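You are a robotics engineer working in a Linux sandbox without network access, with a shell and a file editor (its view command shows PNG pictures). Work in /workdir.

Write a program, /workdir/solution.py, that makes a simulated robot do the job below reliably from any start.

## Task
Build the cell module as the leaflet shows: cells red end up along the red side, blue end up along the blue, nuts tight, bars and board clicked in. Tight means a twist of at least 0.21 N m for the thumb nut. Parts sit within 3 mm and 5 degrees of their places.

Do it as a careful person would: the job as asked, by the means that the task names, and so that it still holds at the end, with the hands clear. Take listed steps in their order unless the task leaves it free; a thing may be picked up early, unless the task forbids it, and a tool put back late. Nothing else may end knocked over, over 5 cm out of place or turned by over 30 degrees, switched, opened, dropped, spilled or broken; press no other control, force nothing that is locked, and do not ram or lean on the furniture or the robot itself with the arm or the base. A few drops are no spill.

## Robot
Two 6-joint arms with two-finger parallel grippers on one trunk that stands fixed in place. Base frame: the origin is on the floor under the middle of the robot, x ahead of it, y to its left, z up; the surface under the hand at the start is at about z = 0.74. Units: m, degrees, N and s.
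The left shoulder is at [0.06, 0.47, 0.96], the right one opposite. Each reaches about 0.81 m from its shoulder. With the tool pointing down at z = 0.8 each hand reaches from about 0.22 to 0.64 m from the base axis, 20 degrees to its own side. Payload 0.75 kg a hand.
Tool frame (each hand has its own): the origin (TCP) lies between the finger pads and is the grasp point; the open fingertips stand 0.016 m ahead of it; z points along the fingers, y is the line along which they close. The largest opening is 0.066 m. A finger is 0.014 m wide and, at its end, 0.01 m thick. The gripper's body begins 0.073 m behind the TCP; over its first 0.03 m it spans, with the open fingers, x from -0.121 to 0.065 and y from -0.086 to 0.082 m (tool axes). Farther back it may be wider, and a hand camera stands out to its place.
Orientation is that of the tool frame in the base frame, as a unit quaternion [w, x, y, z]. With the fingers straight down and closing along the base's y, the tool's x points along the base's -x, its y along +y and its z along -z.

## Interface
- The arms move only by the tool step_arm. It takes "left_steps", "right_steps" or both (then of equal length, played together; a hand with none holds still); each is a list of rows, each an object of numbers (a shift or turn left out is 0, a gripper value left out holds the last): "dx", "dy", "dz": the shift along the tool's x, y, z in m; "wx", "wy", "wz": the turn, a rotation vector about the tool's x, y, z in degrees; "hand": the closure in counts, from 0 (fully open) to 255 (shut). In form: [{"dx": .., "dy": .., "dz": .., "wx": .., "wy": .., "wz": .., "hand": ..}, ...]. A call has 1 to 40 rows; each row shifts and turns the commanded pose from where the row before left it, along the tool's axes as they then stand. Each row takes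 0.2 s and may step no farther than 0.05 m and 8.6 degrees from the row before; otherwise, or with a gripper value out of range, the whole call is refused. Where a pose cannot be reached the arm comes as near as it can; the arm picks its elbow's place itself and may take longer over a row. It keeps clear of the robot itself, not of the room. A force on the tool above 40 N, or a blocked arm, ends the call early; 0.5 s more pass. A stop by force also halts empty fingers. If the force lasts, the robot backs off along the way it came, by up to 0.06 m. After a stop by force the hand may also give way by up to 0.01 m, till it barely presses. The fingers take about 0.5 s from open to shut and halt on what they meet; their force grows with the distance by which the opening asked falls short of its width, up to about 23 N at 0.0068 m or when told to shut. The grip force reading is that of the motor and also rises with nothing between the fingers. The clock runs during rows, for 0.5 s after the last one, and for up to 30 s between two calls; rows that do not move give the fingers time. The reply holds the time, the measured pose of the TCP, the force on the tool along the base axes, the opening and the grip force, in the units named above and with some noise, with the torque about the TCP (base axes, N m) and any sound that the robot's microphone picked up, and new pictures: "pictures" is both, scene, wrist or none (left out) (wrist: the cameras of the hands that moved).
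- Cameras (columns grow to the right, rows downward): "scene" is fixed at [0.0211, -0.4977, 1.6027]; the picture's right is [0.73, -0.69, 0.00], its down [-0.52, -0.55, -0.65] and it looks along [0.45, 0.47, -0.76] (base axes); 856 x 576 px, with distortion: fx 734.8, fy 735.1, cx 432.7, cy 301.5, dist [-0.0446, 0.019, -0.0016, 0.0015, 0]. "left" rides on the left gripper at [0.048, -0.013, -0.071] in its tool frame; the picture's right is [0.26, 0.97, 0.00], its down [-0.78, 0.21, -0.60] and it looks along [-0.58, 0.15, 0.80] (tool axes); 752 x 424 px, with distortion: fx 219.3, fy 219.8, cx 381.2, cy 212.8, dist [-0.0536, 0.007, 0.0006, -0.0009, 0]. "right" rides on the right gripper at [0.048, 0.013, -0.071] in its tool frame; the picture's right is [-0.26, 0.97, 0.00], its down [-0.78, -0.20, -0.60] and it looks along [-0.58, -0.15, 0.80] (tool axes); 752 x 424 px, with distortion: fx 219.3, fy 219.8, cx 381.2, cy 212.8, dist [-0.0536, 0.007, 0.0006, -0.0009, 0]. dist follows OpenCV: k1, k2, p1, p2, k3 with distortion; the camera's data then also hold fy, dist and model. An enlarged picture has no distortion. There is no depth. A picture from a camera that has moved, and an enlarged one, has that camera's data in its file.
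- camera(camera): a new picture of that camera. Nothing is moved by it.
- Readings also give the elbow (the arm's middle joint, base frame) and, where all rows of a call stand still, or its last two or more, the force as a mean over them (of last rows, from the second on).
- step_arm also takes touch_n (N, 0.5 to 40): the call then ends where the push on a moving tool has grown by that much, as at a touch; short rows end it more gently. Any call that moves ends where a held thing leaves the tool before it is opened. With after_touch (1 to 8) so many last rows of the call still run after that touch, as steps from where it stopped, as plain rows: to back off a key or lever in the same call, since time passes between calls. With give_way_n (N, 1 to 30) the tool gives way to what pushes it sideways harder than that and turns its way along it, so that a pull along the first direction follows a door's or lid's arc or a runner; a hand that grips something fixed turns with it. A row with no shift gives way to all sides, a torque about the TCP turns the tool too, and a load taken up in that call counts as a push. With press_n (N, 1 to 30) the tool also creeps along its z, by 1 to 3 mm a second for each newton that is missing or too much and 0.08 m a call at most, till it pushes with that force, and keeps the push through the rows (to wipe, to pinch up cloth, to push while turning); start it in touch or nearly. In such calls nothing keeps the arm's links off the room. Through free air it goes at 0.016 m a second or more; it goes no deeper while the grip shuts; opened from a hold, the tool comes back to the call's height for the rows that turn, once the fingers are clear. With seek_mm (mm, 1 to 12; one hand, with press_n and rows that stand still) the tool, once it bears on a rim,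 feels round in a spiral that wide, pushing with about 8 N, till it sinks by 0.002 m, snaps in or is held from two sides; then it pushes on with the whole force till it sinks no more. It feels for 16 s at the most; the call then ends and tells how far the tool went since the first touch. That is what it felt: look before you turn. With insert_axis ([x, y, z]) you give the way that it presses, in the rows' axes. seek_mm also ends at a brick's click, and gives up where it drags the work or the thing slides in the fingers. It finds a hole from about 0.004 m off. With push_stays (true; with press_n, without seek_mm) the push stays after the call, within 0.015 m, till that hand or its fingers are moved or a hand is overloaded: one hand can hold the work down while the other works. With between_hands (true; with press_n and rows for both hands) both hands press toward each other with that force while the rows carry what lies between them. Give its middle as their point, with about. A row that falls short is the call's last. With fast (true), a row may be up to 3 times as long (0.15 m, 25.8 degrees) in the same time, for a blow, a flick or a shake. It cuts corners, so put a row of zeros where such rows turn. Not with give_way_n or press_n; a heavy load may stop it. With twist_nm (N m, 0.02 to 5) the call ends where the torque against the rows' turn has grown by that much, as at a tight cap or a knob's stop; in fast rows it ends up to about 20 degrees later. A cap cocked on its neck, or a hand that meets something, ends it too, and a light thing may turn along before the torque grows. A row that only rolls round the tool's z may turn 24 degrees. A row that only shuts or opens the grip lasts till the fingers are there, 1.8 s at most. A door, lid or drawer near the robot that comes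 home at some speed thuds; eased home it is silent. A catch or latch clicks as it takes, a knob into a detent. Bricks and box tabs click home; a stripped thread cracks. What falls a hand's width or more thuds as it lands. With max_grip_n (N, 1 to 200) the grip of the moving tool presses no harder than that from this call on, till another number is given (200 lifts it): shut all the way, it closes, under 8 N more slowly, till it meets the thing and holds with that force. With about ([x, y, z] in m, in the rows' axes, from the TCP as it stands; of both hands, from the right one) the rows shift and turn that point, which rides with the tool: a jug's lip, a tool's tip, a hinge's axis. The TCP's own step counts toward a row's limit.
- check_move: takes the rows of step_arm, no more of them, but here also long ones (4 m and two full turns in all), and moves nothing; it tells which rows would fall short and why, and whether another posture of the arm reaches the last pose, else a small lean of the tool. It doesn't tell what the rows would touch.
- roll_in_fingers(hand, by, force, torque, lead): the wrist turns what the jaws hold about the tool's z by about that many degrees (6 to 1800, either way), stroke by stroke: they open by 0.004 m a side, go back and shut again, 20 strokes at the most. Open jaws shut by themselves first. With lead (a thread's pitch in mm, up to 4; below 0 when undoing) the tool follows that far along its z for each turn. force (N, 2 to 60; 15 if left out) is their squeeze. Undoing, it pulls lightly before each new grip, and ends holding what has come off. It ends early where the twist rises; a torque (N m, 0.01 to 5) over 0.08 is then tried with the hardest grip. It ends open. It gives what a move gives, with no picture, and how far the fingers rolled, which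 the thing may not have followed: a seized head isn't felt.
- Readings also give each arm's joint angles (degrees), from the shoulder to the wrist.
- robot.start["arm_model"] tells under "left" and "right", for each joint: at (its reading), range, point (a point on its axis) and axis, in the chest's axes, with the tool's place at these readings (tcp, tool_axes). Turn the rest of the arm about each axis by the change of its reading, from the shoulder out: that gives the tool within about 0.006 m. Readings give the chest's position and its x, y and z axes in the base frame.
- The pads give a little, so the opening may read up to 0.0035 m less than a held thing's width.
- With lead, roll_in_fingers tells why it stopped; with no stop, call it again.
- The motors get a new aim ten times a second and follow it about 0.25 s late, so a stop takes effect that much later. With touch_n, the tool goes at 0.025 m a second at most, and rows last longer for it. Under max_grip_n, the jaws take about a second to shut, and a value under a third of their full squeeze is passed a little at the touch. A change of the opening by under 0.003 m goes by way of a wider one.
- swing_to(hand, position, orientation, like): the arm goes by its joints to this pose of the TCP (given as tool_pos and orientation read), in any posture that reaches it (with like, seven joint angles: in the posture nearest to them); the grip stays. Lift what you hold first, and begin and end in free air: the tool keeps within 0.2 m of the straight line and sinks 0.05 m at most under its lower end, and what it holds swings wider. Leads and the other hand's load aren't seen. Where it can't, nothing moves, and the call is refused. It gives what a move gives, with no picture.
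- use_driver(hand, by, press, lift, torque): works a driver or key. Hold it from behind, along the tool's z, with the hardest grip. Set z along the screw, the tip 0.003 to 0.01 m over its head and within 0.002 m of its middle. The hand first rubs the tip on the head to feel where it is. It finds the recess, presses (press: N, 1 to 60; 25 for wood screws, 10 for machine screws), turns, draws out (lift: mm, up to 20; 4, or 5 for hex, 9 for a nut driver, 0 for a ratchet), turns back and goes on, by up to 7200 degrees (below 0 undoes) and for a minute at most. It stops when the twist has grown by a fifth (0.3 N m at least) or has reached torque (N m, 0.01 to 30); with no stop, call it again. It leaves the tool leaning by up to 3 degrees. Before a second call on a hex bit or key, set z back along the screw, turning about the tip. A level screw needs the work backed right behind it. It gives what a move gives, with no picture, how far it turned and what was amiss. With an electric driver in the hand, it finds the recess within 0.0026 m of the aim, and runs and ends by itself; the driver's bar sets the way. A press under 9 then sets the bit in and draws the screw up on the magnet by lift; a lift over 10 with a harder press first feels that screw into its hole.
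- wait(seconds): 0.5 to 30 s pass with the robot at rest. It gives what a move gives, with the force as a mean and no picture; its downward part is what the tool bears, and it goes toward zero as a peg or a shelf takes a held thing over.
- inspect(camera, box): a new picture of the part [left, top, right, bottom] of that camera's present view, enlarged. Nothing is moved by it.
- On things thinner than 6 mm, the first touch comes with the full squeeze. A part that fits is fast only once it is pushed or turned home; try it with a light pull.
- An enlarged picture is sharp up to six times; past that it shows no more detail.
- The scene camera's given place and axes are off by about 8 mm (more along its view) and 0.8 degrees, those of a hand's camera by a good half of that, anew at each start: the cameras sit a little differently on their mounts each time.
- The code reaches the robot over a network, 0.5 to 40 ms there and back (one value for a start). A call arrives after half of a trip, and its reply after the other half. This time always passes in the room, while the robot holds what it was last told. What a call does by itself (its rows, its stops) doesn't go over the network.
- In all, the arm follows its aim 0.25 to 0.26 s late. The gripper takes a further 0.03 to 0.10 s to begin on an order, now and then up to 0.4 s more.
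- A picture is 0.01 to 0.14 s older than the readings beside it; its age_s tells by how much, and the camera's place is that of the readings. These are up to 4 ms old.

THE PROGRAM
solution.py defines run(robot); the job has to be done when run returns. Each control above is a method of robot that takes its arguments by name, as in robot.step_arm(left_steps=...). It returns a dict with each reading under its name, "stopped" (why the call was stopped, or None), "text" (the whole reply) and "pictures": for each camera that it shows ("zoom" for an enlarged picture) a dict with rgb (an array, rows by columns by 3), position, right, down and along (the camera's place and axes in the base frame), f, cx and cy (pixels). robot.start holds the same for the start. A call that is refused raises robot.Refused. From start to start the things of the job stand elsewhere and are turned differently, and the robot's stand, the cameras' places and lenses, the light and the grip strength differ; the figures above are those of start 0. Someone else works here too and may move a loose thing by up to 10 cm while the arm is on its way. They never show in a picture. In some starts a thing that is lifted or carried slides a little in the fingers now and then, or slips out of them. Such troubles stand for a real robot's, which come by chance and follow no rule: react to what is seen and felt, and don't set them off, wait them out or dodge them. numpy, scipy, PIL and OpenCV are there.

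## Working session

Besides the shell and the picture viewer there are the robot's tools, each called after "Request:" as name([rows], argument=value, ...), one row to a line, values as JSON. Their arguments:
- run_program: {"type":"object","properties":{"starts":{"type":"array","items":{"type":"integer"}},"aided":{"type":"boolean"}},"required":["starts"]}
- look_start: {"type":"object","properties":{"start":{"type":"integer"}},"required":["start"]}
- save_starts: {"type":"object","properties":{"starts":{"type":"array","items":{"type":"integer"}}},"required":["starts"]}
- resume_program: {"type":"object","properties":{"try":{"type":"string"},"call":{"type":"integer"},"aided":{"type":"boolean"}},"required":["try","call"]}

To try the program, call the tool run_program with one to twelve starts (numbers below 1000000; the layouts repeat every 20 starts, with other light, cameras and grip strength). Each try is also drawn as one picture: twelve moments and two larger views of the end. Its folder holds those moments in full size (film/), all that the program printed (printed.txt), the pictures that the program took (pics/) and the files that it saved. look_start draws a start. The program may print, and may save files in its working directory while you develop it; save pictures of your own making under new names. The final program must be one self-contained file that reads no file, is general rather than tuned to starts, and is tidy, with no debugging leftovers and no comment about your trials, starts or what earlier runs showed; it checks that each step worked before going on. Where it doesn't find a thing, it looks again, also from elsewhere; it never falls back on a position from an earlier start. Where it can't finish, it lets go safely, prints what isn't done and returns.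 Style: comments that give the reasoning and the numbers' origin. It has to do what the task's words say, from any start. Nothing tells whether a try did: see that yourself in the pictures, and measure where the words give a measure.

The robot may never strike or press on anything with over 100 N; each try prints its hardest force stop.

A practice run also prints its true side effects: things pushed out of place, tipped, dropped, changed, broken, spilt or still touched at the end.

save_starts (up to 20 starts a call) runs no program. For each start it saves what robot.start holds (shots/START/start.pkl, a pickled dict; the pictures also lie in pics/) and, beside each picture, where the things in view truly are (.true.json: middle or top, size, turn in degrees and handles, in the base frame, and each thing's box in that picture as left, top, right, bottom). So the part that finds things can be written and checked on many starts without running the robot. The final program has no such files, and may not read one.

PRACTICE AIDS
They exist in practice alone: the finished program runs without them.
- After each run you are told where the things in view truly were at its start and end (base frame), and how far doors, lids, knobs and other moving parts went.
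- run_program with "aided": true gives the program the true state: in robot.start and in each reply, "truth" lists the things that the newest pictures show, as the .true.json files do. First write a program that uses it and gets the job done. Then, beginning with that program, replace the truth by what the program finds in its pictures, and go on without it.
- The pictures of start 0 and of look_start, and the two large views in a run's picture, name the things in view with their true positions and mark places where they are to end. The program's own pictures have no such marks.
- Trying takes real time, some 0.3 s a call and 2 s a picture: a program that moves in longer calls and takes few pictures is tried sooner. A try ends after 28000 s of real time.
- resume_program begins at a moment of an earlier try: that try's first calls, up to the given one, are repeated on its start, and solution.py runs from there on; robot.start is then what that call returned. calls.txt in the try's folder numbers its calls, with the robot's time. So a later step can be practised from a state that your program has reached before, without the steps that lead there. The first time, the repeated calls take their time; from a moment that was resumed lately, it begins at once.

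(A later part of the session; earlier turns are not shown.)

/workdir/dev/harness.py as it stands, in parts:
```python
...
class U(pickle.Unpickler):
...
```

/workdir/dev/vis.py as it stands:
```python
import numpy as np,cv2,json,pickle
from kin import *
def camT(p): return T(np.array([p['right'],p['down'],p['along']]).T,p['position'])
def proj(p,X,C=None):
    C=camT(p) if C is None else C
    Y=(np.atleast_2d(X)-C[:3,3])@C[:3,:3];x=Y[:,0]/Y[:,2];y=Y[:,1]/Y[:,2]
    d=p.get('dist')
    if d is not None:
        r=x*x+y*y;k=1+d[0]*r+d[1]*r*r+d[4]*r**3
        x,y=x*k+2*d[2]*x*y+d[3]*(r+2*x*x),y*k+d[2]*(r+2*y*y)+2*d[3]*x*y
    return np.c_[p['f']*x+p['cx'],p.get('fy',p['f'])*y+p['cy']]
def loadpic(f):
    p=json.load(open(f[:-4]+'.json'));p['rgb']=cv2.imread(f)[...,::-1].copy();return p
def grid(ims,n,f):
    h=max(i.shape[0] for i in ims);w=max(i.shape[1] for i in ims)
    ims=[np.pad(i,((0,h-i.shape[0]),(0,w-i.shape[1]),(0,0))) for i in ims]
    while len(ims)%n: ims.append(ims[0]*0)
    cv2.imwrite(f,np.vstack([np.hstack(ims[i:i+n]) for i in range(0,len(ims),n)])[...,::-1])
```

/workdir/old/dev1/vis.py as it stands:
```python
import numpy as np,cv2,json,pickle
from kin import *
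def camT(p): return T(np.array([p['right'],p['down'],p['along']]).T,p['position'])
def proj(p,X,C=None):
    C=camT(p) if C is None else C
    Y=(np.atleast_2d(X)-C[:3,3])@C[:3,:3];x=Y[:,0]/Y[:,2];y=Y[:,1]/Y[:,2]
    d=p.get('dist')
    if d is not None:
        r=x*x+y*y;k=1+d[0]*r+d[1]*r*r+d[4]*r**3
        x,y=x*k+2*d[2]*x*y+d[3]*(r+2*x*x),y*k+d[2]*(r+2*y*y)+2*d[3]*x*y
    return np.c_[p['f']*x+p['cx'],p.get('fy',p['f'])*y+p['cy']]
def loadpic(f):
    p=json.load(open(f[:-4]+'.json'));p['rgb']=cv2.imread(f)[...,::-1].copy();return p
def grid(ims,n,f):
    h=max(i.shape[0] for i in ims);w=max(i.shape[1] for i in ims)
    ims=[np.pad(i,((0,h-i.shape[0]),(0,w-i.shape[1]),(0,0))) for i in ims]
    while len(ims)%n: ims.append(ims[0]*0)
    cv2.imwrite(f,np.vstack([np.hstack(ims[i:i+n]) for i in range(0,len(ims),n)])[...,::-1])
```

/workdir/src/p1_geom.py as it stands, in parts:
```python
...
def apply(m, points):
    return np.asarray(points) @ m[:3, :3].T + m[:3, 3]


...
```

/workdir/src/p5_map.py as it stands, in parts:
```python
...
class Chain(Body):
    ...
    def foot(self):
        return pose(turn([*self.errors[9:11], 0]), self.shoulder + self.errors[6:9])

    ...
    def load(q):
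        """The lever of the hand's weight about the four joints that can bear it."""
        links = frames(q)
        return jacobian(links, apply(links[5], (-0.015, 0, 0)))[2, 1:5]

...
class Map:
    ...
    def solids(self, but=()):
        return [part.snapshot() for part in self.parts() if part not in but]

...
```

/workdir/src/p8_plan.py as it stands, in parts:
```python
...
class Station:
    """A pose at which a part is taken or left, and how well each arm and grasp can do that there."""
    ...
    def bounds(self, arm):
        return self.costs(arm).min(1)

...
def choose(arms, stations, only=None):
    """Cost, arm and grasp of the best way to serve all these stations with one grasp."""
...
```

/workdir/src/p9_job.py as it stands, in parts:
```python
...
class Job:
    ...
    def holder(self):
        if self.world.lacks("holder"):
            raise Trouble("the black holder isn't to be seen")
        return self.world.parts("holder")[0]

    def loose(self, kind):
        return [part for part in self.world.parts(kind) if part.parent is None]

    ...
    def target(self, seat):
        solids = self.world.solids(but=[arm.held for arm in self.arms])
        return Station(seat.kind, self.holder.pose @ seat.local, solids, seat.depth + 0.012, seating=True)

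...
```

```bash
cd /workdir; cat src/p3_view.py src/p4_kin.py; cat dev/harness.py dev/mock.py dev/L dev/S dev/ed.py
```

```text
# ---------------------------------------------------------------- pictures

# Each colour as a mean and a spread of (log red/green, log blue/green, log brightness), all taken
# against the bare table in the same picture, which cancels exposure and colour cast.
LOOKS = np.array([
    [0.00, 0.00, -0.12, 0.03, 0.035, 0.24],   # WOOD
    [0.82, 0.05, -0.58, 0.25, 0.10, 0.38],    # RED
    [-0.35, 0.56, -0.60, 0.16, 0.13, 0.38],   # BLUE
    [0.11, -0.58, -0.28, 0.10, 0.16, 0.40],   # GOLD
    [-0.61, -0.33, -1.10, 0.16, 0.16, 0.35],  # GREEN
    [-0.25, 0.25, -0.48, 0.06, 0.07, 0.28],   # PAD
    [-0.04, 0.14, -1.35, 0.09, 0.11, 0.38],   # BLACK
    [-0.05, 0.15, -0.80, 0.06, 0.07, 0.32],   # SLATE
    [-0.05, 0.14, -0.72, 0.06, 0.07, 0.36],   # GREY
    [-0.06, 0.13, 0.02, 0.06, 0.07, 0.35],    # METAL
    [-0.05, 0.10, 0.08, 0.05, 0.05, 0.20],    # WHITE
    [0.32, -0.18, -0.50, 0.18, 0.16, 0.40],   # COPPER
    [-0.04, 0.13, -0.85, 0.08, 0.10, 0.30],   # DOT
    [0.00, 0.00, 0.00, 1.00, 1.00, 1.00],     # HIDDEN: shaded recesses, never matched
], np.float32)
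_CONTRAST = norm((LOOKS[:, None, :3] - LOOKS[:, :3]) / np.hypot(LOOKS[:, None, 3:], LOOKS[:, 3:]), axis=2)
DISTINCT = _CONTRAST > 1.3
DISTINCT[HIDDEN] = DISTINCT[:, HIDDEN] = False


def features(rgb):
    logs = np.log(np.maximum(rgb, 0) + 0.06)
    return np.stack([logs[..., 0] - logs[..., 1], logs[..., 2] - logs[..., 1],
                     np.log(np.maximum(rgb.mean(-1), 0) + 0.06) - 0.058], -1)


def unlikeness(feats, colours):
    look = LOOKS[colours]
    return np.square((feats - look[..., :3]) / look[..., 3:]).sum(-1)


def likeness(feats, colours):
    """1 for a pixel that looks just like the colour, 0.5 at about three spreads from it."""
    return 1 / (1 + np.square(unlikeness(feats, colours) / 9))


class View:
    """One picture as a pinhole camera that stands where the map has the hand's camera."""

    def __init__(self, picture, camera):
        self.camera, self.pose = camera, camera.pose
        self.f, self.centre = picture["f"], np.array([picture["cx"], picture["cy"]])
        self.rgb = np.asarray(picture["rgb"])
        self.size = np.array(self.rgb.shape[1::-1])
        self.free = np.ones(self.rgb.shape[:2], np.uint8)
        if picture.get("dist") is not None:
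            k = np.array([[self.f, 0, self.centre[0]], [0, self.f, self.centre[1]], [0, 0, 1]])
            lens = k.copy()
            lens[1, 1] = picture["fy"]
            maps = cv2.initUndistortRectifyMap(lens, np.asarray(picture["dist"], float), None, k,
                                               tuple(self.size), cv2.CV_32FC1)
            self.rgb = cv2.remap(self.rgb, *maps, cv2.INTER_CUBIC)
        self.wood = np.ones(3, np.float32)
        self.maps, self.backdrop = {}, []

    @property
    def eye(self):
        return self.pose[:3, 3]

    def depth(self, points):
        return (points - self.eye) @ self.pose[:3, 2]

    def scale(self, point):
        """Pixels to the metre at this point."""
        return self.f / max(self.depth(point), 0.03)

    def project(self, points):
        local = (np.asarray(points) - self.eye) @ self.pose[:3, :3]
        return self.centre + self.f * local[..., :2] / np.maximum(local[..., 2:], 5 * MM)

    def rays(self, pixels):
        flat = (np.asarray(pixels) - self.centre) / self.f
        return unit(np.concatenate([flat, np.ones(flat.shape[:-1] + (1,))], -1) @ self.pose[:3, :3].T)

    def onto(self, pixels, height):
        rays = self.rays(pixels)
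        return self.eye + rays * (height - self.eye[2]) / np.minimum(rays[..., 2:], -1e-3)

    def shows(self, pixels):
        at = np.clip(np.rint(pixels), 0, self.size - 1).astype(int)
        inside = ((pixels > 2) & (pixels < self.size - 3)).all(-1)
        return inside & (self.free[at[..., 1], at[..., 0]] > 0)

    def sees(self, points):
        return self.shows(self.project(points)) & (self.depth(points) > 0.02)

    def colours(self, pixels):
        """Colours at a 2-D array of pixels, relative to the table's."""
        at = np.ascontiguousarray(pixels, np.float32)
        return cv2.remap(self.rgb, at, None, cv2.INTER_LINEAR, borderMode=cv2.BORDER_REPLICATE) / self.wood

    def rate(self, points, colours, blur):
        """How much the picture, blurred by so many pixels, has these colours at these points.
        What it doesn't show counts as undecided."""
        if not self.maps:
            small = cv2.resize(self.rgb, None, fx=0.5, fy=0.5, interpolation=cv2.INTER_AREA)
            feats = features(small / self.wood)
            off = np.stack([unlikeness(feats, c) for c in range(HIDDEN)], -1)
            maps = np.exp((off.min(-1, keepdims=True) - off) / 8) / (1 + np.square(off / 12))
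            maps[cv2.resize(self.free, small.shape[1::-1], interpolation=cv2.INTER_NEAREST) == 0] = 0.3
            maps[[0, -1]] = maps[:, [0, -1]] = 0.3
            self.maps[0] = maps
        level = int(np.clip(np.rint(np.log2(max(blur, 1))), 0, 3))
        if level not in self.maps:
            widened = cv2.dilate(self.maps[0], cv2.getStructuringElement(cv2.MORPH_ELLIPSE, (2 * level + 1,) * 2))
            self.maps[level] = cv2.GaussianBlur(widened, (0, 0), 2 ** level / 2.5)
        maps = self.maps[level]
        at = np.clip(self.project(points) / 2 + 0.25, 0, np.array(maps.shape[1::-1]) - 1).astype(np.int32)
        return maps[at[..., 1], at[..., 0], colours]

    def mask(self, points, where=True):
        """Rule out the pixels behind the convex hull of these points, or some of them."""
        pixels, hull = np.clip(self.project(points), -2e4, 2e4), np.zeros_like(self.free)
        cv2.fillConvexPoly(hull, cv2.convexHull(np.rint(pixels).astype(np.int32)), 1)
        self.free[(hull > 0) & where] = 0

    def balance(self, fallback):
        """Take the table's colour from the warm, bright pixels that look at the work area."""
        grid = np.stack(np.meshgrid(*(np.arange(4, n - 4, 6) for n in self.size)), -1).reshape(-1, 2)
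        spot = self.onto(grid, TABLE)
        keep = self.shows(grid) & (np.abs(spot[:, :2] - [0.46, 0]) < [0.24, 0.58]).all(1)
        rgb = self.rgb[grid[keep, 1], grid[keep, 0]].astype(np.float32) + 1
        red, blue = rgb[:, 0] / rgb[:, 1], rgb[:, 2] / rgb[:, 1]
        rgb = rgb[(red > 0.98) & (red < 1.3) & (blue > 0.65) & (blue < 0.96) & (rgb[:, 1] > 70)]
        enough = len(rgb) > 150
        self.wood = np.median(rgb[rgb[:, 1] >= np.percentile(rgb[:, 1], 40)], 0) if enough else fallback
        return self.wood


class Solid:
    """A shape at a pose."""

    def __init__(self, shape, where):
        self.shape, self.pose = shape, where

    @property
    def middle(self):
        return apply(self.pose, self.shape.middle)

    def distance(self, points):
        return self.shape.distance(apply(inv(self.pose), points))


def first_hits(solids, eye, rays):
    """Distance and colour of what each ray meets first; the table is taken to lie behind all."""
    depth, colour = np.full(len(rays), np.inf), np.full(len(rays), WOOD)
    for solid in solids:
        to = solid.middle - eye
        k = np.flatnonzero(np.square(rays @ to) > to @ to - solid.shape.radius ** 2)
        if len(k):
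            d, c = solid.shape.cast(apply(inv(solid.pose), eye), rays[k] @ solid.pose[:3, :3])
            nearer = d < depth[k]
            depth[k[nearer]], colour[k[nearer]] = d[nearer], c[nearer]
    return depth, colour


class Outline:
    """The visible edges of one solid that have a clearly different colour on either side."""

    def __init__(self, view, solid, others):
        self.view, self.solid = view, solid
        points, tangents = solid.shape.edges_from(apply(inv(solid.pose), view.eye))
        world = apply(solid.pose, points)
        # Faces seen at a grazing angle mirror the table, so edges that run away from the eye are left out.
        facing = np.abs((unit(world - view.eye) @ solid.pose[:3, :3] * tangents).sum(1)) < 0.93
        k = np.flatnonzero(view.sees(world) & facing)
        depth = first_hits([solid] + others, view.eye, unit(world[k] - view.eye))[0]
        k = k[depth > norm(world[k] - view.eye, axis=1) - 0.6 * MM]
        pixels = view.project(world[k])
        along = unit(view.project(world[k] + 0.1 * MM * tangents[k] @ solid.pose[:3, :3].T) - pixels)
        normals = np.c_[along[:, 1], -along[:, 0]]
        probes = pixels[:, None] + np.array([-2.6, -0.5, 0.5, 2.6])[:, None] * normals[:, None]
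        seen = first_hits([solid] + others, view.eye, view.rays(probes.reshape(-1, 2)))[1].reshape(-1, 4)
        good = (seen[:, 0] == seen[:, 1]) & (seen[:, 2] == seen[:, 3]) & DISTINCT[seen[:, 1], seen[:, 2]]
        self.points, self.normals, self.colours = points[k[good]], normals[good], seen[good, 1:3]
        self.found, self.weights = pixels[good], np.zeros(good.sum())

    def match(self, reach):
        """Seek each edge along its normal, up to reach pixels from where it should lie."""
        view = self.view
        pixels = view.project(apply(self.solid.pose, self.points))
        steps = np.arange(-reach - 3, reach + 4)
        line = pixels[:, None] + steps[:, None] * self.normals[:, None]
        along = self.normals[:, None, ::-1] * [0.7, -0.7]
        rgb = (view.colours(line + along) + view.colours(line - along)) / 2
        before, after = features((rgb[:, :-6] + rgb[:, 1:-5]) / 2), features((rgb[:, 5:-1] + rgb[:, 6:]) / 2)
        a, b = self.colours[:, :1], self.colours[:, 1:]
        # What should be table may as well be floor, shadow or an arm, so it need not look like wood.
        fits = (np.maximum(likeness(before, a), 0.4 * (a == WOOD))
                * np.maximum(likeness(after, b), 0.4 * (b == WOOD)))
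        scale = np.hypot(LOOKS[a, 3:], LOOKS[b, 3:])
        wanted = (LOOKS[b, :3] - LOOKS[a, :3]) / scale
        change = ((after - before) / scale * wanted).sum(-1) / np.square(wanted).sum(-1)
        steep = norm(rgb[:, 4:-2] - rgb[:, 2:-4], axis=2)
        score = fits * np.clip(change / 0.7, 0, 1) * np.minimum(steep / 0.12, 1) * view.shows(line[:, 3:-3])
        best = (score * (1 + 0.3 * np.sqrt(steep)) / (1 + 0.5 * np.square(steps[3:-3] / reach))).argmax(1)
        rows = np.arange(len(pixels))
        near = rgb[rows[:, None], best[:, None] + np.arange(7)] ** GAMMA
        slope = np.square(np.maximum((np.diff(near, axis=1) * (near[:, 5:6] - near[:, 1:2])).sum(-1), 0))
        offset = steps[best] + slope @ (np.arange(6) + 0.5) / (slope.sum(1) + 1e-12)
        self.found = pixels + offset[:, None] * self.normals
        self.weights = np.where(score[rows, best] > 0.2, score[rows, best], 0)

    def misses(self):
        """Pixel error of each edge, with its derivatives by a nudge of the solid."""
        view = self.view
        world = apply(self.solid.pose, self.points)
        pixels = view.project(world)
        slant = ((pixels - view.centre) * self.normals).sum(1)
        grad = np.c_[view.f * self.normals, -slant] @ view.pose[:3, :3].T / view.depth(world)[:, None]
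        return (((self.found - pixels) * self.normals).sum(1),
                np.c_[grad, np.cross(world - self.solid.pose[:3, 3], grad)])

    def agreement(self):
        """The share of the edges that were found within 1.5 pixels or about half a millimetre."""
        if not len(self.points):
            return 0.0
        near = max(1.5, 0.55 * MM * self.view.scale(apply(self.solid.pose, self.points.mean(0))))
        return np.mean((self.weights > 0) & (np.abs(self.misses()[0]) < near))


GAMMA = 1.0
FEWEST_EDGES = 12


def fit(view, solid, doubt, others, outline_type=Outline, guess=None):
    """Move the solid within its doubt till its edges lie on the picture's.

    Returns the outline, and the picture's evidence on the nudge from the solid's first pose as an
    information matrix and vector."""
    home, basis = solid.pose, root(doubt)
    if guess is not None:
        x = np.linalg.lstsq(basis, gap(guess, home), rcond=None)[0]
    else:
        x = align(view, solid, basis, others) if outline_type is Outline else np.zeros(6)
    solid.pose = nudged(home, basis @ x)
    for reach in (8, 4, 3, 2) if outline_type is Outline else (40, 25, 14, 8, 4, 3, 2):
        if reach in (40, 8, 3):
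            outline = outline_type(view, solid, others)
        if len(outline.points) < FEWEST_EDGES:
            return outline, np.zeros((6, 6)), np.zeros(6)
        outline.match(reach)
        for width in (0.6 * reach, 0.35 * reach, 0.25 * reach):
            miss, jacobian = outline.misses()
            w = outline.weights / (1 + np.square(miss / max(width, 0.6)))
            # Neighbouring edge points err alike, so a solid counts as 40 points at most.
            w *= 40 / max(outline.weights.sum(), 40) / max(0.15 * reach, 0.45) ** 2
            information = jacobian.T @ (jacobian * w[:, None])
            evidence = jacobian.T @ (w * miss) + information @ basis @ x
            x = np.linalg.solve(np.eye(6) + basis.T @ information @ basis, basis.T @ evidence)
            solid.pose = nudged(home, basis @ x)
    return outline, information, evidence


class Swatches:
    """Some visible points well inside each colour of a solid and of the table round it."""

    def __init__(self, solid, others, eye, count, ground=True):
        rng = np.random.default_rng(0)
        edges = solid.shape.points[solid.shape.tints != HIDDEN]
        near = apply(solid.pose, edges[rng.integers(len(edges), size=400)])
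        rays = unit(near + rng.normal(0, 5 * MM, near.shape) - eye)
        depth, colour = first_hits([solid], eye, rays)
        keep = (first_hits(others, eye, rays)[0] >= depth) & (colour != HIDDEN) & (ground | (colour != WOOD))
        depth = np.where(colour == WOOD, norm(near - eye, axis=1), depth)
        points, colour = (eye + rays * depth[:, None])[keep], colour[keep]
        # The vivid colours come in stripes only 3 mm wide; the others leave more room.
        margin = np.where((colour >= RED) & (colour <= PAD), 0.7 * MM, 1.6 * MM)
        for step in (1, 1, 1), (1, -1, -1), (-1, 1, -1), (-1, -1, 1):
            colour[first_hits([solid], eye, unit(points + np.outer(margin, step) - eye))[1] != colour] = HIDDEN
        groups = [np.flatnonzero(colour == c)[:count] for c in range(HIDDEN) if (colour == c).sum() > 2]
        k = np.concatenate(groups + [np.zeros(0, int)])
        self.points, self.colours = points[k], colour[k]
        member = self.colours[:, None] == np.unique(self.colours)
        self.means = member / np.maximum(member.sum(0), 1)

    def score(self, rates):
        """Every colour has to be there, so their shares count by their geometric mean."""
        return np.exp(np.log(rates @ self.means + 0.02).sum(-1) / max(self.means.shape[1], 2))

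    def merit(self, view):
        """The score over the points that a picture shows."""
        shown = view.sees(self.points)
        weights = self.means * shown[:, None]
        weights = weights[:, np.count_nonzero(weights, axis=0) > 2]
        shares = view.rate(self.points, self.colours, 1) @ weights / weights.sum(0)
        return np.exp(np.log(shares + 0.02).mean()) if len(shares) else 0.5


def align(view, solid, basis, others):
    """Rough search by colour, for errors too large for the edges: it draws nudges from the doubt,
    keeps the best, and draws again round them. Returns the best in units of the basis."""
    rng = np.random.default_rng(0)
    mean, width = np.zeros(6), np.eye(6) * 1.2
    reach = (norm(basis[:3]) + solid.shape.radius * norm(basis[3:])) * view.scale(solid.middle)
    if reach < 3:
        return mean
    swatches = Swatches(solid, others, view.eye, 30)
    arms = (swatches.points - solid.pose[:3, 3]).T
    for blur, draws in ((4, int(np.clip(reach ** 2, 1500, 30000))), (2, 500), (1, 400), (1, 300))[int(reach < 10):]:
        x = mean + rng.normal(size=(draws, 6)) @ width.T
        d = x @ basis.T
        moved = (Rotation.from_rotvec(d[:, 3:]).as_matrix() @ arms).transpose(0, 2, 1)
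        score = swatches.score(view.rate(moved + solid.pose[:3, 3] + d[:, None, :3], swatches.colours, blur))
        best = x[np.argsort(0.006 * np.square(x).sum(1) - score)[:16]]
        mean = best[:4].mean(0) if blur < 4 else best[0]
        width = root(np.cov(best.T) * 0.7 + np.eye(6) * (blur / reach) ** 2)
    return mean


# ---------------------------------------------------------------- the arms' geometry

# Read off robot.start["arm_model"]: each joint's axis, and its place in the frame of the one before.
AXES = (2, 1, 1, 2, 1, 2)
LINKS = ((0, 0, 0), (0, 0, 0), (0.05955, 0, 0.3), (0, 0, 0.2), (0, 0, 0.1), (0, 0, 0.1047))
HAND = 0.095
UPPER_ARM, FOREARM, WRIST_TO_TCP = np.hypot(0.05955, 0.3), 0.3, 0.1047 + HAND
ELBOW_CRANK = np.arctan2(0.05955, 0.3)
DOWN = np.diag([-1.0, 1.0, -1.0])
WIDEST = 0.066
# The fingertips' middle lies this far towards the camera from the tool's axis, as the pictures show.
FINGER_X = 3.4 * MM
HAND_BODY = list(itertools.product((-0.121, 0.065), (-0.086, 0.082), (-0.073, -0.2)))


def frames(q):
    """The frames of the six joints and of the tool, from the shoulder."""
    m, out = np.eye(4), []
    for angle, axis, link in zip(q, AXES, LINKS):
        m = m @ pose(turn(angle * EYE[axis]), link)
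        out.append(m)
    return out + [m @ shift(z=HAND)]


def angles(tool):
    """The joint angles, elbow up, for tool poses given from the shoulder; nan beyond reach."""
    x, y, z = np.moveaxis(tool[..., :3, 3] - WRIST_TO_TCP * tool[..., :3, 2], -1, 0)
    cosine = (x * x + y * y + z * z - UPPER_ARM ** 2 - FOREARM ** 2) / (2 * UPPER_ARM * FOREARM)
    bend, swing = np.arccos(np.where(np.abs(cosine) <= 1, cosine, np.nan)), np.arctan2(y, x)
    lift = np.arctan2(np.hypot(x, y), z) - np.arctan2(FOREARM * np.sin(bend), UPPER_ARM + FOREARM * cosine)
    sin, cos = np.sin(lift + bend), np.cos(lift + bend)
    forearm = np.stack([cos * np.cos(swing), cos * np.sin(swing), -sin, -np.sin(swing), np.cos(swing), 0 * sin,
                        sin * np.cos(swing), sin * np.sin(swing), cos], -1)
    w = forearm.reshape(forearm.shape[:-1] + (3, 3)) @ tool[..., :3, :3]
    return np.stack([swing, lift - ELBOW_CRANK, bend + ELBOW_CRANK, np.arctan2(w[..., 1, 2], w[..., 0, 2]),
                     np.arccos(np.clip(w[..., 2, 2], -1, 1)), np.arctan2(w[..., 2, 1], -w[..., 2, 0])], -1)


def jacobian(links, point):
    """The nudge at a point of the hand for a turn of each joint."""
    axes = np.array([m[:3, axis] for m, axis in zip(links, AXES)])
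    return np.c_[np.cross(axes, point - np.array([m[:3, 3] for m in links[:6]])), axes].T


def finger_hulls(opening, margin):
    """Corners of convex pieces that cover the fingers: each a wedge with a knuckle on the camera's side."""
    hulls = []
    for side in SIDES:
        hulls.append([(FINGER_X + s * (5 * MM + margin + 0.23 * back), side * (opening / 2 + y), 0.016 - back)
                      for back in (-1.5 * margin, 0.075) for s in SIDES
                      for y in (-0.75 * margin, MM + margin + 0.45 * max(back, 0))])
        hulls.append([(FINGER_X + x + margin, side * (opening / 2 + y), z) for y in (-0.5 * margin, 0.036)
                      for x, z in ((0.019, -0.028), (0.027, -0.04), (0.028, -0.06), (0, -0.07), (-0.03, -0.06))])
    return hulls


class FingerOutline(Outline):
    """The edges near the open fingertips that the hand's own camera sees against the table."""

    def __init__(self, view, solid, others):
        self.view, self.solid = view, solid
        back, across = np.linspace(2, 24, 12), np.linspace(-3.5, 3.5, 8)
        half = WIDEST / 2 / MM
        lines = []
        for side in SIDES:
            lines += [(np.c_[-5 - 0.21 * back, side * half + 0 * back, 15 - back], (-1, -side, 0)),
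                      (np.c_[5 + 0.21 * back, side * (half + 1 + 0.39 * back), 15 - back], (1, side, 0.5)),
                      (np.c_[across, side * half + 0 * across, 15 + 0 * across], (0, -side, 0.3))]
        lines = [(line * MM + (FINGER_X, 0, 0), np.array(outward) * MM) for line, outward in lines]
        normals = []
        for line, outward in lines:
            begin, end, out = view.project(apply(solid.pose, [line[0], line[-1], line[0] + outward]))
            normal = unit(end - begin)[::-1] * [1, -1]
            normals += [normal * np.sign(normal @ (out - begin))] * len(line)
        self.points, self.normals = np.concatenate([line for line, _ in lines]), np.array(normals)
        self.colours = np.tile([BLACK, WOOD], (len(normals), 1))
"""dev-only: logging robot, overlays, checkpoints"""
import sys,time,pickle,os,traceback,re
sys.path.insert(0,'/workdir/dev')
os.environ['OMP_NUM_THREADS']=os.environ['OPENBLAS_NUM_THREADS']='1'
import core
from core import *
LOG=None
def fmt(x):
    if isinstance(x,np.ndarray) and x.shape==(6,): return '[%.1f %.1f %.1f|%.1f %.1f %.1f]'%tuple(x*[1e3,1e3,1e3,57.3,57.3,57.3])
    if isinstance(x,np.ndarray) and x.shape==(3,): return '(%.1f %.1f %.1f)'%tuple(x*1e3)
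    if isinstance(x,float): return '%.4g'%x
    if isinstance(x,str) and 'clock' in x: return short(x)
    return str(x)
def short(t): return ' / '.join(l for l in t.split('\n') if l.strip() and not re.match(r'(left_|right_|chest|clock|(left|right) joints allow)',l))[:400]
def log(*a): print(*map(fmt,a),file=LOG,flush=True)
class Spy:
    def __init__(s,r,n=0): s.r=r;s.start=r.start;s.Refused=r.Refused;s.n=n;s.clock=0
    def __getattr__(s,name):
        f=getattr(s.r,name)
        def g(**k):
            s.n+=1;r=f(**k);s.clock=r.get('clock',s.clock)
            if name=='inspect' and 'heard' in r['text']: log('  !#%d'%s.n,'inspect',re.findall('heard.*',r['text']))
            if name not in('inspect',):
                side=k.get('hand') or ('left' if 'left_steps' in k else 'right')
                o={a:b for a,b in k.items() if not a.endswith('_steps') and a not in('position','orientation','like','insert_axis','hand')}
                t=short(r['text'])
                print('  #%d t=%.0f'%(s.n,s.clock),name,side[0],len(k.get(side+'_steps',[])),o or '',r[side+'_tool_pos'],'F',r[side+'_ft_force'],'w',r[side+'_grip_width'],t,file=CALLS,flush=True)
                if 'heard' in t or r['stopped']: log('  !#%d'%s.n,t)
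            return r
        return g
M=[];R=[]
def marks(o):
    if not len(o.points) or not hasattr(o,'weights'): return np.zeros((0,3))
    m=o.misses()[0];return np.c_[o.view.project(apply(o.solid.pose,o.points)),np.where(o.weights>0,np.where(abs(m)<1.5,0,1),2)]
def report(self,view,part,o,ag,shown,me):
    new=getattr(part,'score',0)
    if part is not None: part.score=0
    if not new or ag>.7: M.append(marks(o))
    if part is not None and (new and ag>.7 or not new and (ag<.7 or me<.5 or part.parent is not None and not isinstance(part.parent,Part))): R.append('%s%s=%.2f/%.2f/%.1f'%('+'*bool(new),part.kind,ag,me,shown))
Map.report=report
Map.report_bare=lambda s,*a:log("   bare",*a)
_study=Map.study;SPY=[None]
def show(view):
    im=view.rgb.copy();im[view.free==0]=im[view.free==0]//4*3+(20,0,0)
    for m in M:
        for x,y,c in m: cv2.circle(im,(int(x*16),int(y*16)),11,[(0,255,0),(255,255,0),(255,0,255)][int(c)],-1,cv2.LINE_AA,4)
    cv2.putText(im,str(SPY[0].n),(5,20),0,.7,(0,255,255),2)
    cv2.imwrite('o%04d.jpg'%SPY[0].n,im[...,::-1],[1,88])
def study(self,view,*a,**k):
    before=self.parts();r=_study(self,view,*a,**k);show(view)
    gone=[p.kind for p in before if p not in self.parts()]
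    if R or gone: log('   look#%d'%SPY[0].n,len(r),*R,('GONE',gone) if gone else '')
    M.clear();R.clear();return r
def jshow(self,view): show(view);log('   look#%d'%SPY[0].n,*R);M.clear();R.clear()
Job.show=jshow
_view_of=Limb.view_of;JOB=[None]
def view_of(self,picture):
    if JOB[0]: dump((JOB[0],self.side,picture),'s%04d.pkl'%SPY[0].n)
    return _view_of(self,picture)
Limb.view_of=view_of
Map.study=study
Job.note=lambda self,*a:log('%d t=%.0f'%(SPY[0].n,SPY[0].clock),*a)
def step_note(self,goal):
    m=getattr(JOB[0],'misfit',None)
    if m: print('      goal %.1f'%(goal*1e3),fmt(m()),file=CALLS,flush=True)
Arm.step_note=step_note
class P(pickle.Pickler):
    def persistent_id(s,o):
        if isinstance(o,Spy): return 'robot'
        if isinstance(o,Shape): return ('shape',[k for k in SHAPES if SHAPES[k] is o][0])
        if isinstance(o,Grasp): return ('grasp',o.kind,grasps(o.kind).index(o))
class U(pickle.Unpickler):
    def persistent_load(s,i): return SPY[0] if i=='robot' else SHAPES[i[1]] if i[0]=='shape' else grasps(i[1])[i[2]]
def dump(o,f):
    job=JOB[0];job.misfit=None;t=job.world.templates;job.world.templates={}
    for a in job.arms: a.reply={k:v for k,v in a.reply.items() if k!='pictures'}
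    P(open(f,'wb')).dump(o);job.world.templates=t
def checkpoint(job): dump(job,'ck%04d.pkl'%SPY[0].n);log('CHECKPOINT',SPY[0].n)
Job.mark=lambda self:checkpoint(self)
def whole(robot,resume=None):
    job=begin(robot,resume)
    if resume: Job.survey=lambda self:None
    for stage in (job.build,functools.partial(job.persist,job.put_away)):
        try: stage()
        except Trouble as t: log('STOPPED',t);print('Stopped',t)
        except Exception: log(traceback.format_exc());print('CRASH')
    log('END',job.to_do,job.snaps(),'cpu %.0f'%time.process_time());print('left',job.to_do)
def begin(robot,resume=None):
    global LOG,CALLS
    LOG=open('log.txt','w');CALLS=open('spy.txt','w');SPY[0]=Spy(robot)
    if resume:
        SPY[0].n=int(re.search(r'ck(\d+)',resume).group(1));JOB[0]=U(open('/workdir/runs/'+resume,'rb')).load()
    else: JOB[0]=Job(SPY[0])
    return JOB[0]
"""kinematic dry run of the planner on saved layouts, with the true map and no pictures"""
from tv import *
import sys,traceback
class Mock:
    Refused=Exception
    def __init__(s,st):
        s.start=st;s.p={k:pose_in(st,k) for k in('left','right')};s.w={k:.066 for k in s.p};s.rows=0;s.job=None;s.low=1;s.where=''
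    def reply(s):
        r={'stopped':None,'text':''}
        for k,p in s.p.items():
            r[k+'_tool_pos']=p[:3,3];r[k+'_orientation']=np.roll(Rotation.from_matrix(p[:3,:3]).as_quat(),1);r[k+'_grip_width']=s.w[k];r[k+'_joint angles']=[0]*7
        return r
    def swing_to(s,**k): return s.reply()
    def step_arm(s,**k):
        for side in s.p:
            for row in k.get(side+'_steps',[]):
                d=np.array([row.get(n,0) for n in('dx','dy','dz','wx','wy','wz')]);s.rows+=1
                assert norm(d[:3])<.05 and norm(d[3:])<8.6
                s.p[side]=s.p[side]@pose(turn(d[3:]*DEG),d[:3])
                if 'hand' in row: s.w[side]=.066*(1-row['hand']/255) if row['hand']<255 else s.width
                if CHECK:
                    arm=[a for a in s.job.arms if a.side==side][0]
                    hand=Solid(hand_shape(round(s.w[side]/MM)),s.p[side])
                    obs=[p.snapshot() for p in s.job.world.parts() if p not in(arm.held,arm.other.held,s.part)]
                    c=clearance(hand,obs+[Solid(hand_shape(round(s.w[arm.other.side]/MM)),s.p[arm.other.side])])
                    if c<s.low: s.low=c;s.where=[f.name for f in traceback.extract_stack() if 'p9' in f.filename][-1]+':'+s.kind
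        return s.reply()
import os;CHECK=int(os.environ.get('CHECK',0));TOPPLE=int(os.environ.get('TOPPLE',0))
Arm.BIAS=Arm.BAND=np.zeros(6)
Arm.learn_friction=lambda *a:None
def sink(self,base,force,*a): self.glide(base);self.snaps+=force>10;return 0.
Arm.sink=sink
Arm.view=lambda *a:None;Map.bare=lambda *a:True;Job.check_module=lambda *a:None;Job.screw=lambda s,seat,l:s.draw_near(seat)
Arm.roll=lambda *a:None
Map.study=lambda self,*a,**k:self.parts();Map.locate=lambda *a,**k:THERE
_c=Job.close_on
def close_on(self,arm,part,grasp,*a): self.robot.width=grasp.width-MM;return _c(self,arm,part,grasp,*a)
Job.close_on=close_on
_t=Job.take
def take(self,arm,part,*a): self.robot.part=part;return _t(self,arm,part,*a)
Job.take=take
def go(i):
    st=pickle.load(open(f'/workdir/shots/{i}/start.pkl','rb'));R=Mock(st);job=R.job=Job(R);out=[];t=time.time();R.part=None
    for p in truth(i): job.world.add(p,np.eye(6)*1e-8)
    def note(self,*a):
        if a[0]=='TROUBLE': out.append(' !%s '%a[1])
        if a[0]=='fetch': out.append(' %s:'%(a[1][:2]))
        if a[0]=='deliver': out.append('>%s%d'%(a[1][0],a[2])+('T' if a[4]<a[3] else 'H' if a[3]==np.inf else '(%.0f)'%a[3]*int(a[3]>4)))
    Job.note=note
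    if TOPPLE:
        for k in('strip','red bar','board','nut','cell'):
            p=job.world.parts(k)[0];p.local=pose(rz(yaw_of(p.pose)),[*p.pose[:2,3],TABLE])@RESTS[k][-1][0]
            if k=='board': job.world.remove(job.world.parts('stand')[0])
    Job.survey=Job.search=lambda s:None
    _f=Job.fill
    def fill(s,seat): R.kind=seat.kind;_f(s,seat)
    Job.fill=fill
    try: job.build();job.put_away()
    except Trouble as e: out.append(' STOP %s '%e)
    Job.fill=_f
    print(i,'%.0fs rows %.0fs low %.1f %s'%(time.time()-t,R.rows*.2,R.low/MM,R.where),''.join(out),flush=True)
if __name__=='__main__':
    for i in (map(int,sys.argv[1:]) if sys.argv[1:] else range(20)): go(i)
#!/bin/bash
cat /workdir/runs/$1_start$2/log.txt | grep -v CHECKP | awk '{ if ($3 ~ /^-?[0-9]/ && NF==4) printf "%s:%.2f ", $3,$4; else print }' | cut -c1-${3:-1200}
#!/bin/bash
# summary of a run: troubles, sounds, end
for d in /workdir/runs/$1_start*; do echo "== $(basename $d)"; grep -E "TROUBLE|STOPPED|END|Error|searched|pop|crack|thud|drawn" $d/log.txt | cut -c1-${2:-150} | head -${3:-14}; done
def sub(f,a,b,n=1):
    f=f if '/' in f or f.endswith('.py') else __import__('glob').glob(f'/workdir/src/{f}*.py')[0]
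    s=open(f).read();assert s.count(a)==n,(f,a,s.count(a));open(f,'w').write(s.replace(a,b))
def cut(f,a,b,new):
    f=f if '/' in f or f.endswith('.py') else __import__('glob').glob(f'/workdir/src/{f}*.py')[0]
    s=open(f).read();assert s.count(a)==1,(f,a,s.count(a));i=s.index(a);j=s.index(b,i+1) if b else len(s);open(f,'w').write(s[:i]+new+s[j:])
```

```bash
cd /workdir; sed -n 270,300p src/p9_job.py; dev/L 020 13 260 | tail -75
```

```text
            arm.descend(aim(), low + 0.01, height, pace=0.004)
            arm.descend(aim(), low, low + 0.01, pace=0.004)
        else:
            raise Trouble(f"the {seat.kind} wouldn't go in")
        seat.part = self.let_go(arm, self.holder, local, spread(*[0.5 * MM] * 3, DEG, DEG, 0.5 * DEG))
        arm.descend(arm.tool.pose, 0.035, 0, pace=0.008)
        self.look(arm)
        self.note("left", misfit(), "verdict", self.world.verdicts.get(part), self.snaps())

    # ------------------------------------------------------------ the nuts

    def loosen_module(self, pivot, slide, spin):
        lever = carry(self.holder.pose[:3, 3] - pivot)
        self.world.loosen(self.holder, lever @ spread(slide, slide, 0, 0, 0, spin) @ lever.T)

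    def draw_near(self, seat):
        """A nut needs an upright hand. Where neither reaches so far, pull the module nearer by that stud."""
        def pinch():
            return apply(self.holder.pose, (seat.local[0, 3], 0, 0.095))

        arm = min(self.arms, key=lambda arm: norm((pinch() - arm.chain.foot()[:3, 3])[:2]))
        away = (pinch() - arm.chain.foot()[:3, 3]) * (1, 1, 0)
        # An upright hand reaches 0.59 m at the studs' height, and works well up to 0.02 m short of that.
        if norm(away) < 0.578:
            return
        for tilt in np.arange(8, 41, 4) * DEG:
            way = hand_pose((0, 0, 0), np.arctan2(away[1], away[0]), tilt) @ shift(*-PINCH)
            if arm.strain(shift(*pinch()) @ way) < 1:
                break
        arm.travel(shift(*pinch()) @ way, 0.06, hand=0.045)
        self.look(arm)
1471 t=2163 above [-0.4 1.2 11.7|0.3 0.1 0.3]
1479 t=2172 sunk [0.1 1.8 2.1|0.3 0.0 0.1] 0
   look#1481 3 red bar=0.19/0.56/0.5 rack=0.59/0.92/0.3 red bar=0.12/0.51/0.5 
1481 t=2172 slid? [7.4 -0.2 3.3|-0.1 -0.6 -1.2]
1481 t=2172 seen [0.3 1.1 2.3|0.6 -0.0 -0.0]
   look#1484 3 red bar=0.18/0.61/0.5 rack=0.67/0.91/0.3 red bar=0.06/0.50/0.5 
1484 t=2178 slid? [7.4 -0.2 3.3|-0.1 -0.6 -1.2]
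1485 t=2180 above [0.2 0.1 11.4|0.1 -0.2 0.2]
1492 t=2188 sunk [0.4 1.1 2.2|0.2 0.0 -0.1] 0
   look#1494 3 red bar=0.03/0.54/0.5 rack=0.51/0.89/0.3 red bar=0.18/0.62/0.5 
1494 t=2188 slid? [7.4 -0.2 3.3|-0.1 -0.6 -1.2]
1494 t=2188 seen [0.6 0.5 2.3|0.3 -0.1 -0.1]
1496 t=2194 TROUBLE the red bar wouldn't go in
1498 t=2196 deliver left 0 0.4713 inf
   look#1501 3 red bar=0.05/0.31/0.5 red bar=0.14/0.69/0.5 
1501 t=2198 slid? [7.4 -0.2 3.3|-0.1 -0.6 -1.2]
   look#1503 3 red bar=0.05/0.50/0.5 rack=0.63/0.94/0.3 red bar=0.27/0.56/0.5 
1503 t=2201 slid? [7.4 -0.2 3.3|-0.1 -0.6 -1.2]
1504 t=2204 above [-0.1 0.9 10.7|0.0 0.1 -0.3]
1511 t=2212 sunk [-0.2 1.5 2.2|0.2 0.0 0.1] 0
   look#1513 3 red bar=0.11/0.48/0.5 rack=0.62/0.90/0.3 red bar=0.15/0.62/0.5 
1513 t=2212 slid? [7.4 -0.2 3.3|-0.1 -0.6 -1.2]
1513 t=2212 seen [-0.0 0.4 2.3|0.3 -0.1 -0.0]
   look#1516 3 red bar=0.16/0.71/0.5 rack=0.66/0.91/0.3 red bar=0.10/0.59/0.5 
1516 t=2217 slid? [7.4 -0.2 3.3|-0.1 -0.6 -1.2]
1517 t=2220 above [0.3 0.4 11.0|-0.0 0.0 0.0]
1524 t=2228 sunk [-0.2 1.5 2.1|0.4 0.0 -0.1] 0
   look#1526 3 red bar=0.00/0.88/0.5 rack=0.62/0.89/0.3 red bar=0.19/0.63/0.5 
1526 t=2229 slid? [7.4 -0.2 3.3|-0.1 -0.6 -1.2]
1526 t=2229 seen [0.3 0.6 2.3|0.5 -0.2 -0.1]
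   look#1529 3 red bar=0.25/0.67/0.5 rack=0.62/0.91/0.3 red bar=0.50/0.68/0.5 
1529 t=2234 slid? [7.4 -0.2 3.3|-0.1 -0.6 -1.2]
1530 t=2236 above [0.5 0.7 11.3|0.1 0.1 -0.1]
1537 t=2244 sunk [-0.2 0.8 2.3|0.2 -0.1 0.1] 0
   look#1539 3 red bar=0.05/0.79/0.5 rack=0.56/0.92/0.3 red bar=0.09/0.61/0.5 
1539 t=2245 slid? [7.4 -0.2 3.3|-0.1 -0.6 -1.2]
1539 t=2245 seen [-0.1 -0.2 2.3|0.4 -0.2 -0.0]
   look#1542 3 red bar=0.29/0.55/0.5 rack=0.66/0.91/0.3 red bar=0.04/0.85/0.5 
1542 t=2250 slid? [7.4 -0.2 3.3|-0.1 -0.6 -1.2]
1543 t=2253 above [-0.0 1.2 11.2|-0.0 0.1 0.0]
1550 t=2261 sunk [-0.5 1.1 2.5|0.2 -0.1 -0.1] 0
   look#1552 3 red bar=0.04/0.68/0.5 rack=0.59/0.91/0.3 red bar=0.08/0.65/0.5 
1552 t=2262 slid? [7.4 -0.2 3.3|-0.1 -0.6 -1.2]
1552 t=2262 seen [-0.1 0.1 2.4|0.3 -0.3 -0.1]
   look#1555 3 red bar=0.07/0.54/0.5 rack=0.57/0.90/0.3 red bar=0.05/0.85/0.5 
1555 t=2267 slid? [7.4 -0.2 3.3|-0.1 -0.6 -1.2]
1556 t=2269 above [-0.4 -0.4 10.8|0.0 -0.1 0.0]
1563 t=2277 sunk [0.2 1.4 2.1|0.3 -0.0 0.1] 0
   look#1565 3 red bar=0.03/0.61/0.5 rack=0.56/0.89/0.3 red bar=0.00/0.81/0.5 
1565 t=2278 slid? [7.4 -0.2 3.3|-0.1 -0.6 -1.2]
1565 t=2278 seen [0.4 0.3 2.3|0.4 -0.1 0.2]
   look#1568 3 red bar=0.28/0.72/0.5 rack=0.68/0.91/0.3 red bar=0.20/0.69/0.5 
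1568 t=2283 slid? [7.4 -0.2 3.3|-0.1 -0.6 -1.2]
1569 t=2286 above [0.1 0.2 11.0|0.1 0.1 -0.1]
1576 t=2294 sunk [-0.2 1.7 2.4|0.4 -0.0 0.1] 0
   look#1578 3 red bar=0.32/0.57/0.5 rack=0.62/0.87/0.3 red bar=0.06/0.60/0.5 
1578 t=2295 slid? [7.4 -0.2 3.3|-0.1 -0.6 -1.2]
1578 t=2295 seen [-0.1 0.8 2.3|0.6 -0.1 -0.1]
   look#1581 3 red bar=0.17/0.49/0.5 rack=0.67/0.90/0.3 red bar=0.04/0.82/0.5 
1581 t=2300 slid? [7.4 -0.2 3.3|-0.1 -0.6 -1.2]
1582 t=2303 above [-0.2 0.9 10.7|0.1 0.2 0.2]
1589 t=2311 sunk [-0.0 2.4 2.3|0.5 -0.0 0.1] 0
   look#1591 3 red bar=0.09/0.63/0.5 rack=0.54/0.91/0.3 red bar=0.08/0.72/0.5 
1591 t=2312 slid? [7.4 -0.2 3.3|-0.1 -0.6 -1.2]
1591 t=2312 seen [0.1 1.0 2.4|0.5 -0.1 -0.2]
   look#1594 3 red bar=0.06/0.54/0.5 rack=0.62/0.94/0.3 red bar=0.04/0.87/0.5 
1594 t=2317 slid? [7.4 -0.2 3.3|-0.1 -0.6 -1.2]
1595 t=2320 above [0.1 1.0 10.9|-0.1 0.1 0.0]
1602 t=2327 sunk [0.0 1.4 2.4|0.5 -0.1 -0.1] 0
   look#1604 3 red bar=0.04/0.87/0.5 rack=0.56/0.89/0.3 red bar=0.11/0.63/0.5 
1604 t=2328 slid? [7.4 -0.2 3.3|-0.1 -0.6 -1.2]
1604 t=2328 seen [0.2 0.4 2.3|0.6 -0.1 -0.1]
1606 t=2333 TROUBLE the red bar wouldn't go in
STOPPED the red bar wouldn't go in
END ['bars', 'board'] 0 cpu 376
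```

```bash
cd /workdir; dev/L 020 4 260 | tail -25; ls runs; df -h . | tail -1
```

```text
441 t=792 sunk [0.9 -1.1 -0.6|-0.1 -0.4 -0.0] 0
   look#443 5 cell=0.09/0.80/0.4 
443 t=793 slid? [-1.1 0.0 -0.7|0.1 -0.6 0.0]
443 t=793 seen [0.5 -1.0 -0.4|-0.3 -0.3 -0.2]
   look#447 8 cell=0.69/0.91/0.7 cell=0.67/0.81/0.3 cell=0.34/0.85/0.3 
447 t=798 left [-1.3 -0.6 0.2|0.0 0.8 0.0] verdict 3 0
447 t=798 fetch top right 16 cost 3.083 (385.3 -239.9 755.8)
   look#452 3 cell=0.53/0.66/0.4 cell=0.69/0.80/0.3 
457 t=824 took top [0.1 -0.2 -0.6|0.1 0.1 -0.4] 0.0509
   look#459 1 top=0.69/0.67/0.7 
459 t=826 deliver right 16 2.339 inf
   look#463 9 top=0.66/0.63/0.7 
   look#465 9 top=0.65/0.64/0.7 
466 t=840 above [-0.2 0.2 24.3|0.0 0.0 -0.1]
477 t=849 sunk [-1.4 0.2 -0.2|0.0 -0.4 -0.1] 0
   look#479 4 top=0.68/0.68/0.7 
479 t=850 seen [0.1 -0.6 0.0|0.3 -0.1 -0.1]
483 t=854 left [0.1 -0.2 -0.1|0.1 -0.1 0.0] verdict 3 0
483 t=854 TROUBLE no nut lies where a hand can take it
484 t=867 TROUBLE no nut lies where a hand can take it
484 t=867 TROUBLE no nut lies where a hand can take it
484 t=867 TROUBLE no nut lies where a hand can take it
484 t=867 TROUBLE no nut lies where a hand can take it
STOPPED no nut lies where a hand can take it
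END ['nuts', 'bars', 'board'] 0 cpu 201
002_start1
003_start1
004_start0
005_start1
005_start12
005_start4
005_start9
006_start0
007_start0
007_start13
007_start15
007_start18
007_start2
007_start3
007_start6
007_start9
008_start0
008_start1
008_start3
008_start6
009_start0
009_start1
009_start2
010_start0
010_start1
010_start3
010_start6
011_start0
011_start1
011_start14
011_start2
011_start5
011_start6
012_start2
013_start2
014_start2
015_start2
016_start2
017_start2
018_start2
019_start2
020_start0
020_start1
020_start13
020_start14
020_start3
020_start4
020_start5
020_start6
/dev/vda        252G  6.5G   75G   8% /
```

```bash
cd /workdir; cat dev/snap.py dev/rs.py dev/o.py; cat > dev/n1.py <<'E'
from harness import *
import harness
job=U(open('/workdir/runs/020_start4/ck0483.pkl','rb')).load()
for seat in job.steps['nuts']:
    p=apply(job.holder.pose,(seat.local[0,3],0,.095))
    print(p,[norm((p-a.chain.foot()[:3,3])[:2]) for a in job.arms])
    t=job.target(seat)
    print(choose(job.arms,[t])[:2],[t.bounds(a).min() for a in job.arms])
    for part in job.loose('nut'):
        s=Station('nut',part.pose,job.world.solids(but=[part]),picking=True)
        print(part.middle,choose(job.arms,[s])[0],[s.bounds(a).min() for a in job.arms], s.bounds(job.arms[0])[0],s.bounds(job.arms[1])[0])
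E
cd dev; python n1.py
```

```text
from harness import *
import harness
class Dummy: n=0;clock=0
SPY[0]=Dummy();harness.LOG=sys.stdout
def snap(run,start,n):
    job,side,pic=U(open(f'/workdir/runs/{run}_start{start}/s{n:04d}.pkl','rb')).load();SPY[0].n=n
    return job,[a for a in job.arms if a.side==side][0],pic
"""re-study snapshots: rs.py run start n [run start n ...] -> v/a.png"""
from snap import *
from vis import grid
import glob
os.chdir('/tmp');ims=[];a=sys.argv[1:]
for run,start,n in zip(a[::3],a[1::3],a[2::3]):
    have=np.array([int(f[-8:-4]) for f in glob.glob(f'/workdir/runs/{run}_start{start}/s[0-9]*.pkl')]);n=int(have[np.abs(have-int(n)).argmin()])
    job,arm,pic=snap(run,start,n);v=arm.view_of(pic);job.world.study(v,True)
    if arm.held: log('held',gap(arm.held.local,inv(arm.grasp.local)))
    ims.append(cv2.imread('/tmp/o%04d.jpg'%n)[...,::-1])
grid(ims,2,'/workdir/v/a.png')
import sys,cv2,numpy as np,glob,os
from vis import grid
d=glob.glob(f'/workdir/runs/{sys.argv[1]}_start{sys.argv[2]}')[0]
have=np.array([int(f[-8:-4]) for f in glob.glob(d+'/o*.jpg')])
ims=[cv2.imread(f'{d}/o{have[np.abs(have-int(n)).argmin()]:04d}.jpg')[...,::-1] for n in sys.argv[3:]]
grid(ims,2,'/workdir/v/a.png')
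[0.327  0.0611 0.8353] [np.float64(0.4893964953560555), np.float64(0.5957498711955894)]
(np.float64(0.08625251265518057), <core.Arm object at 0x7f0070864c20>) [np.float64(2.7804761756380427e-05), np.float64(inf)]
[ 0.4577 -0.0473  0.749 ] 0.6533434523610122 [np.float64(0.013471914339448759), np.float64(0.0003283932842587957)] inf 0.49254861900482655
[ 0.6558 -0.1059  0.7492] 4.479914133526817 [np.float64(inf), np.float64(0.43366678127433833)] inf inf
[0.4662 0.0459 0.8352] [np.float64(0.5891222280795273), np.float64(0.658393917191519)]
(np.float64(3.00119866020545), <core.Arm object at 0x7f0070864c20>) [np.float64(2.8870514629240462), np.float64(inf)]
[ 0.4577 -0.0473  0.749 ] 0.6533434523610122 [np.float64(0.013471914339448759), np.float64(0.0003283932842587957)] inf 0.49254861900482655
[ 0.6558 -0.1059  0.7492] 4.479914133526817 [np.float64(inf), np.float64(0.43366678127433833)] inf inf
```

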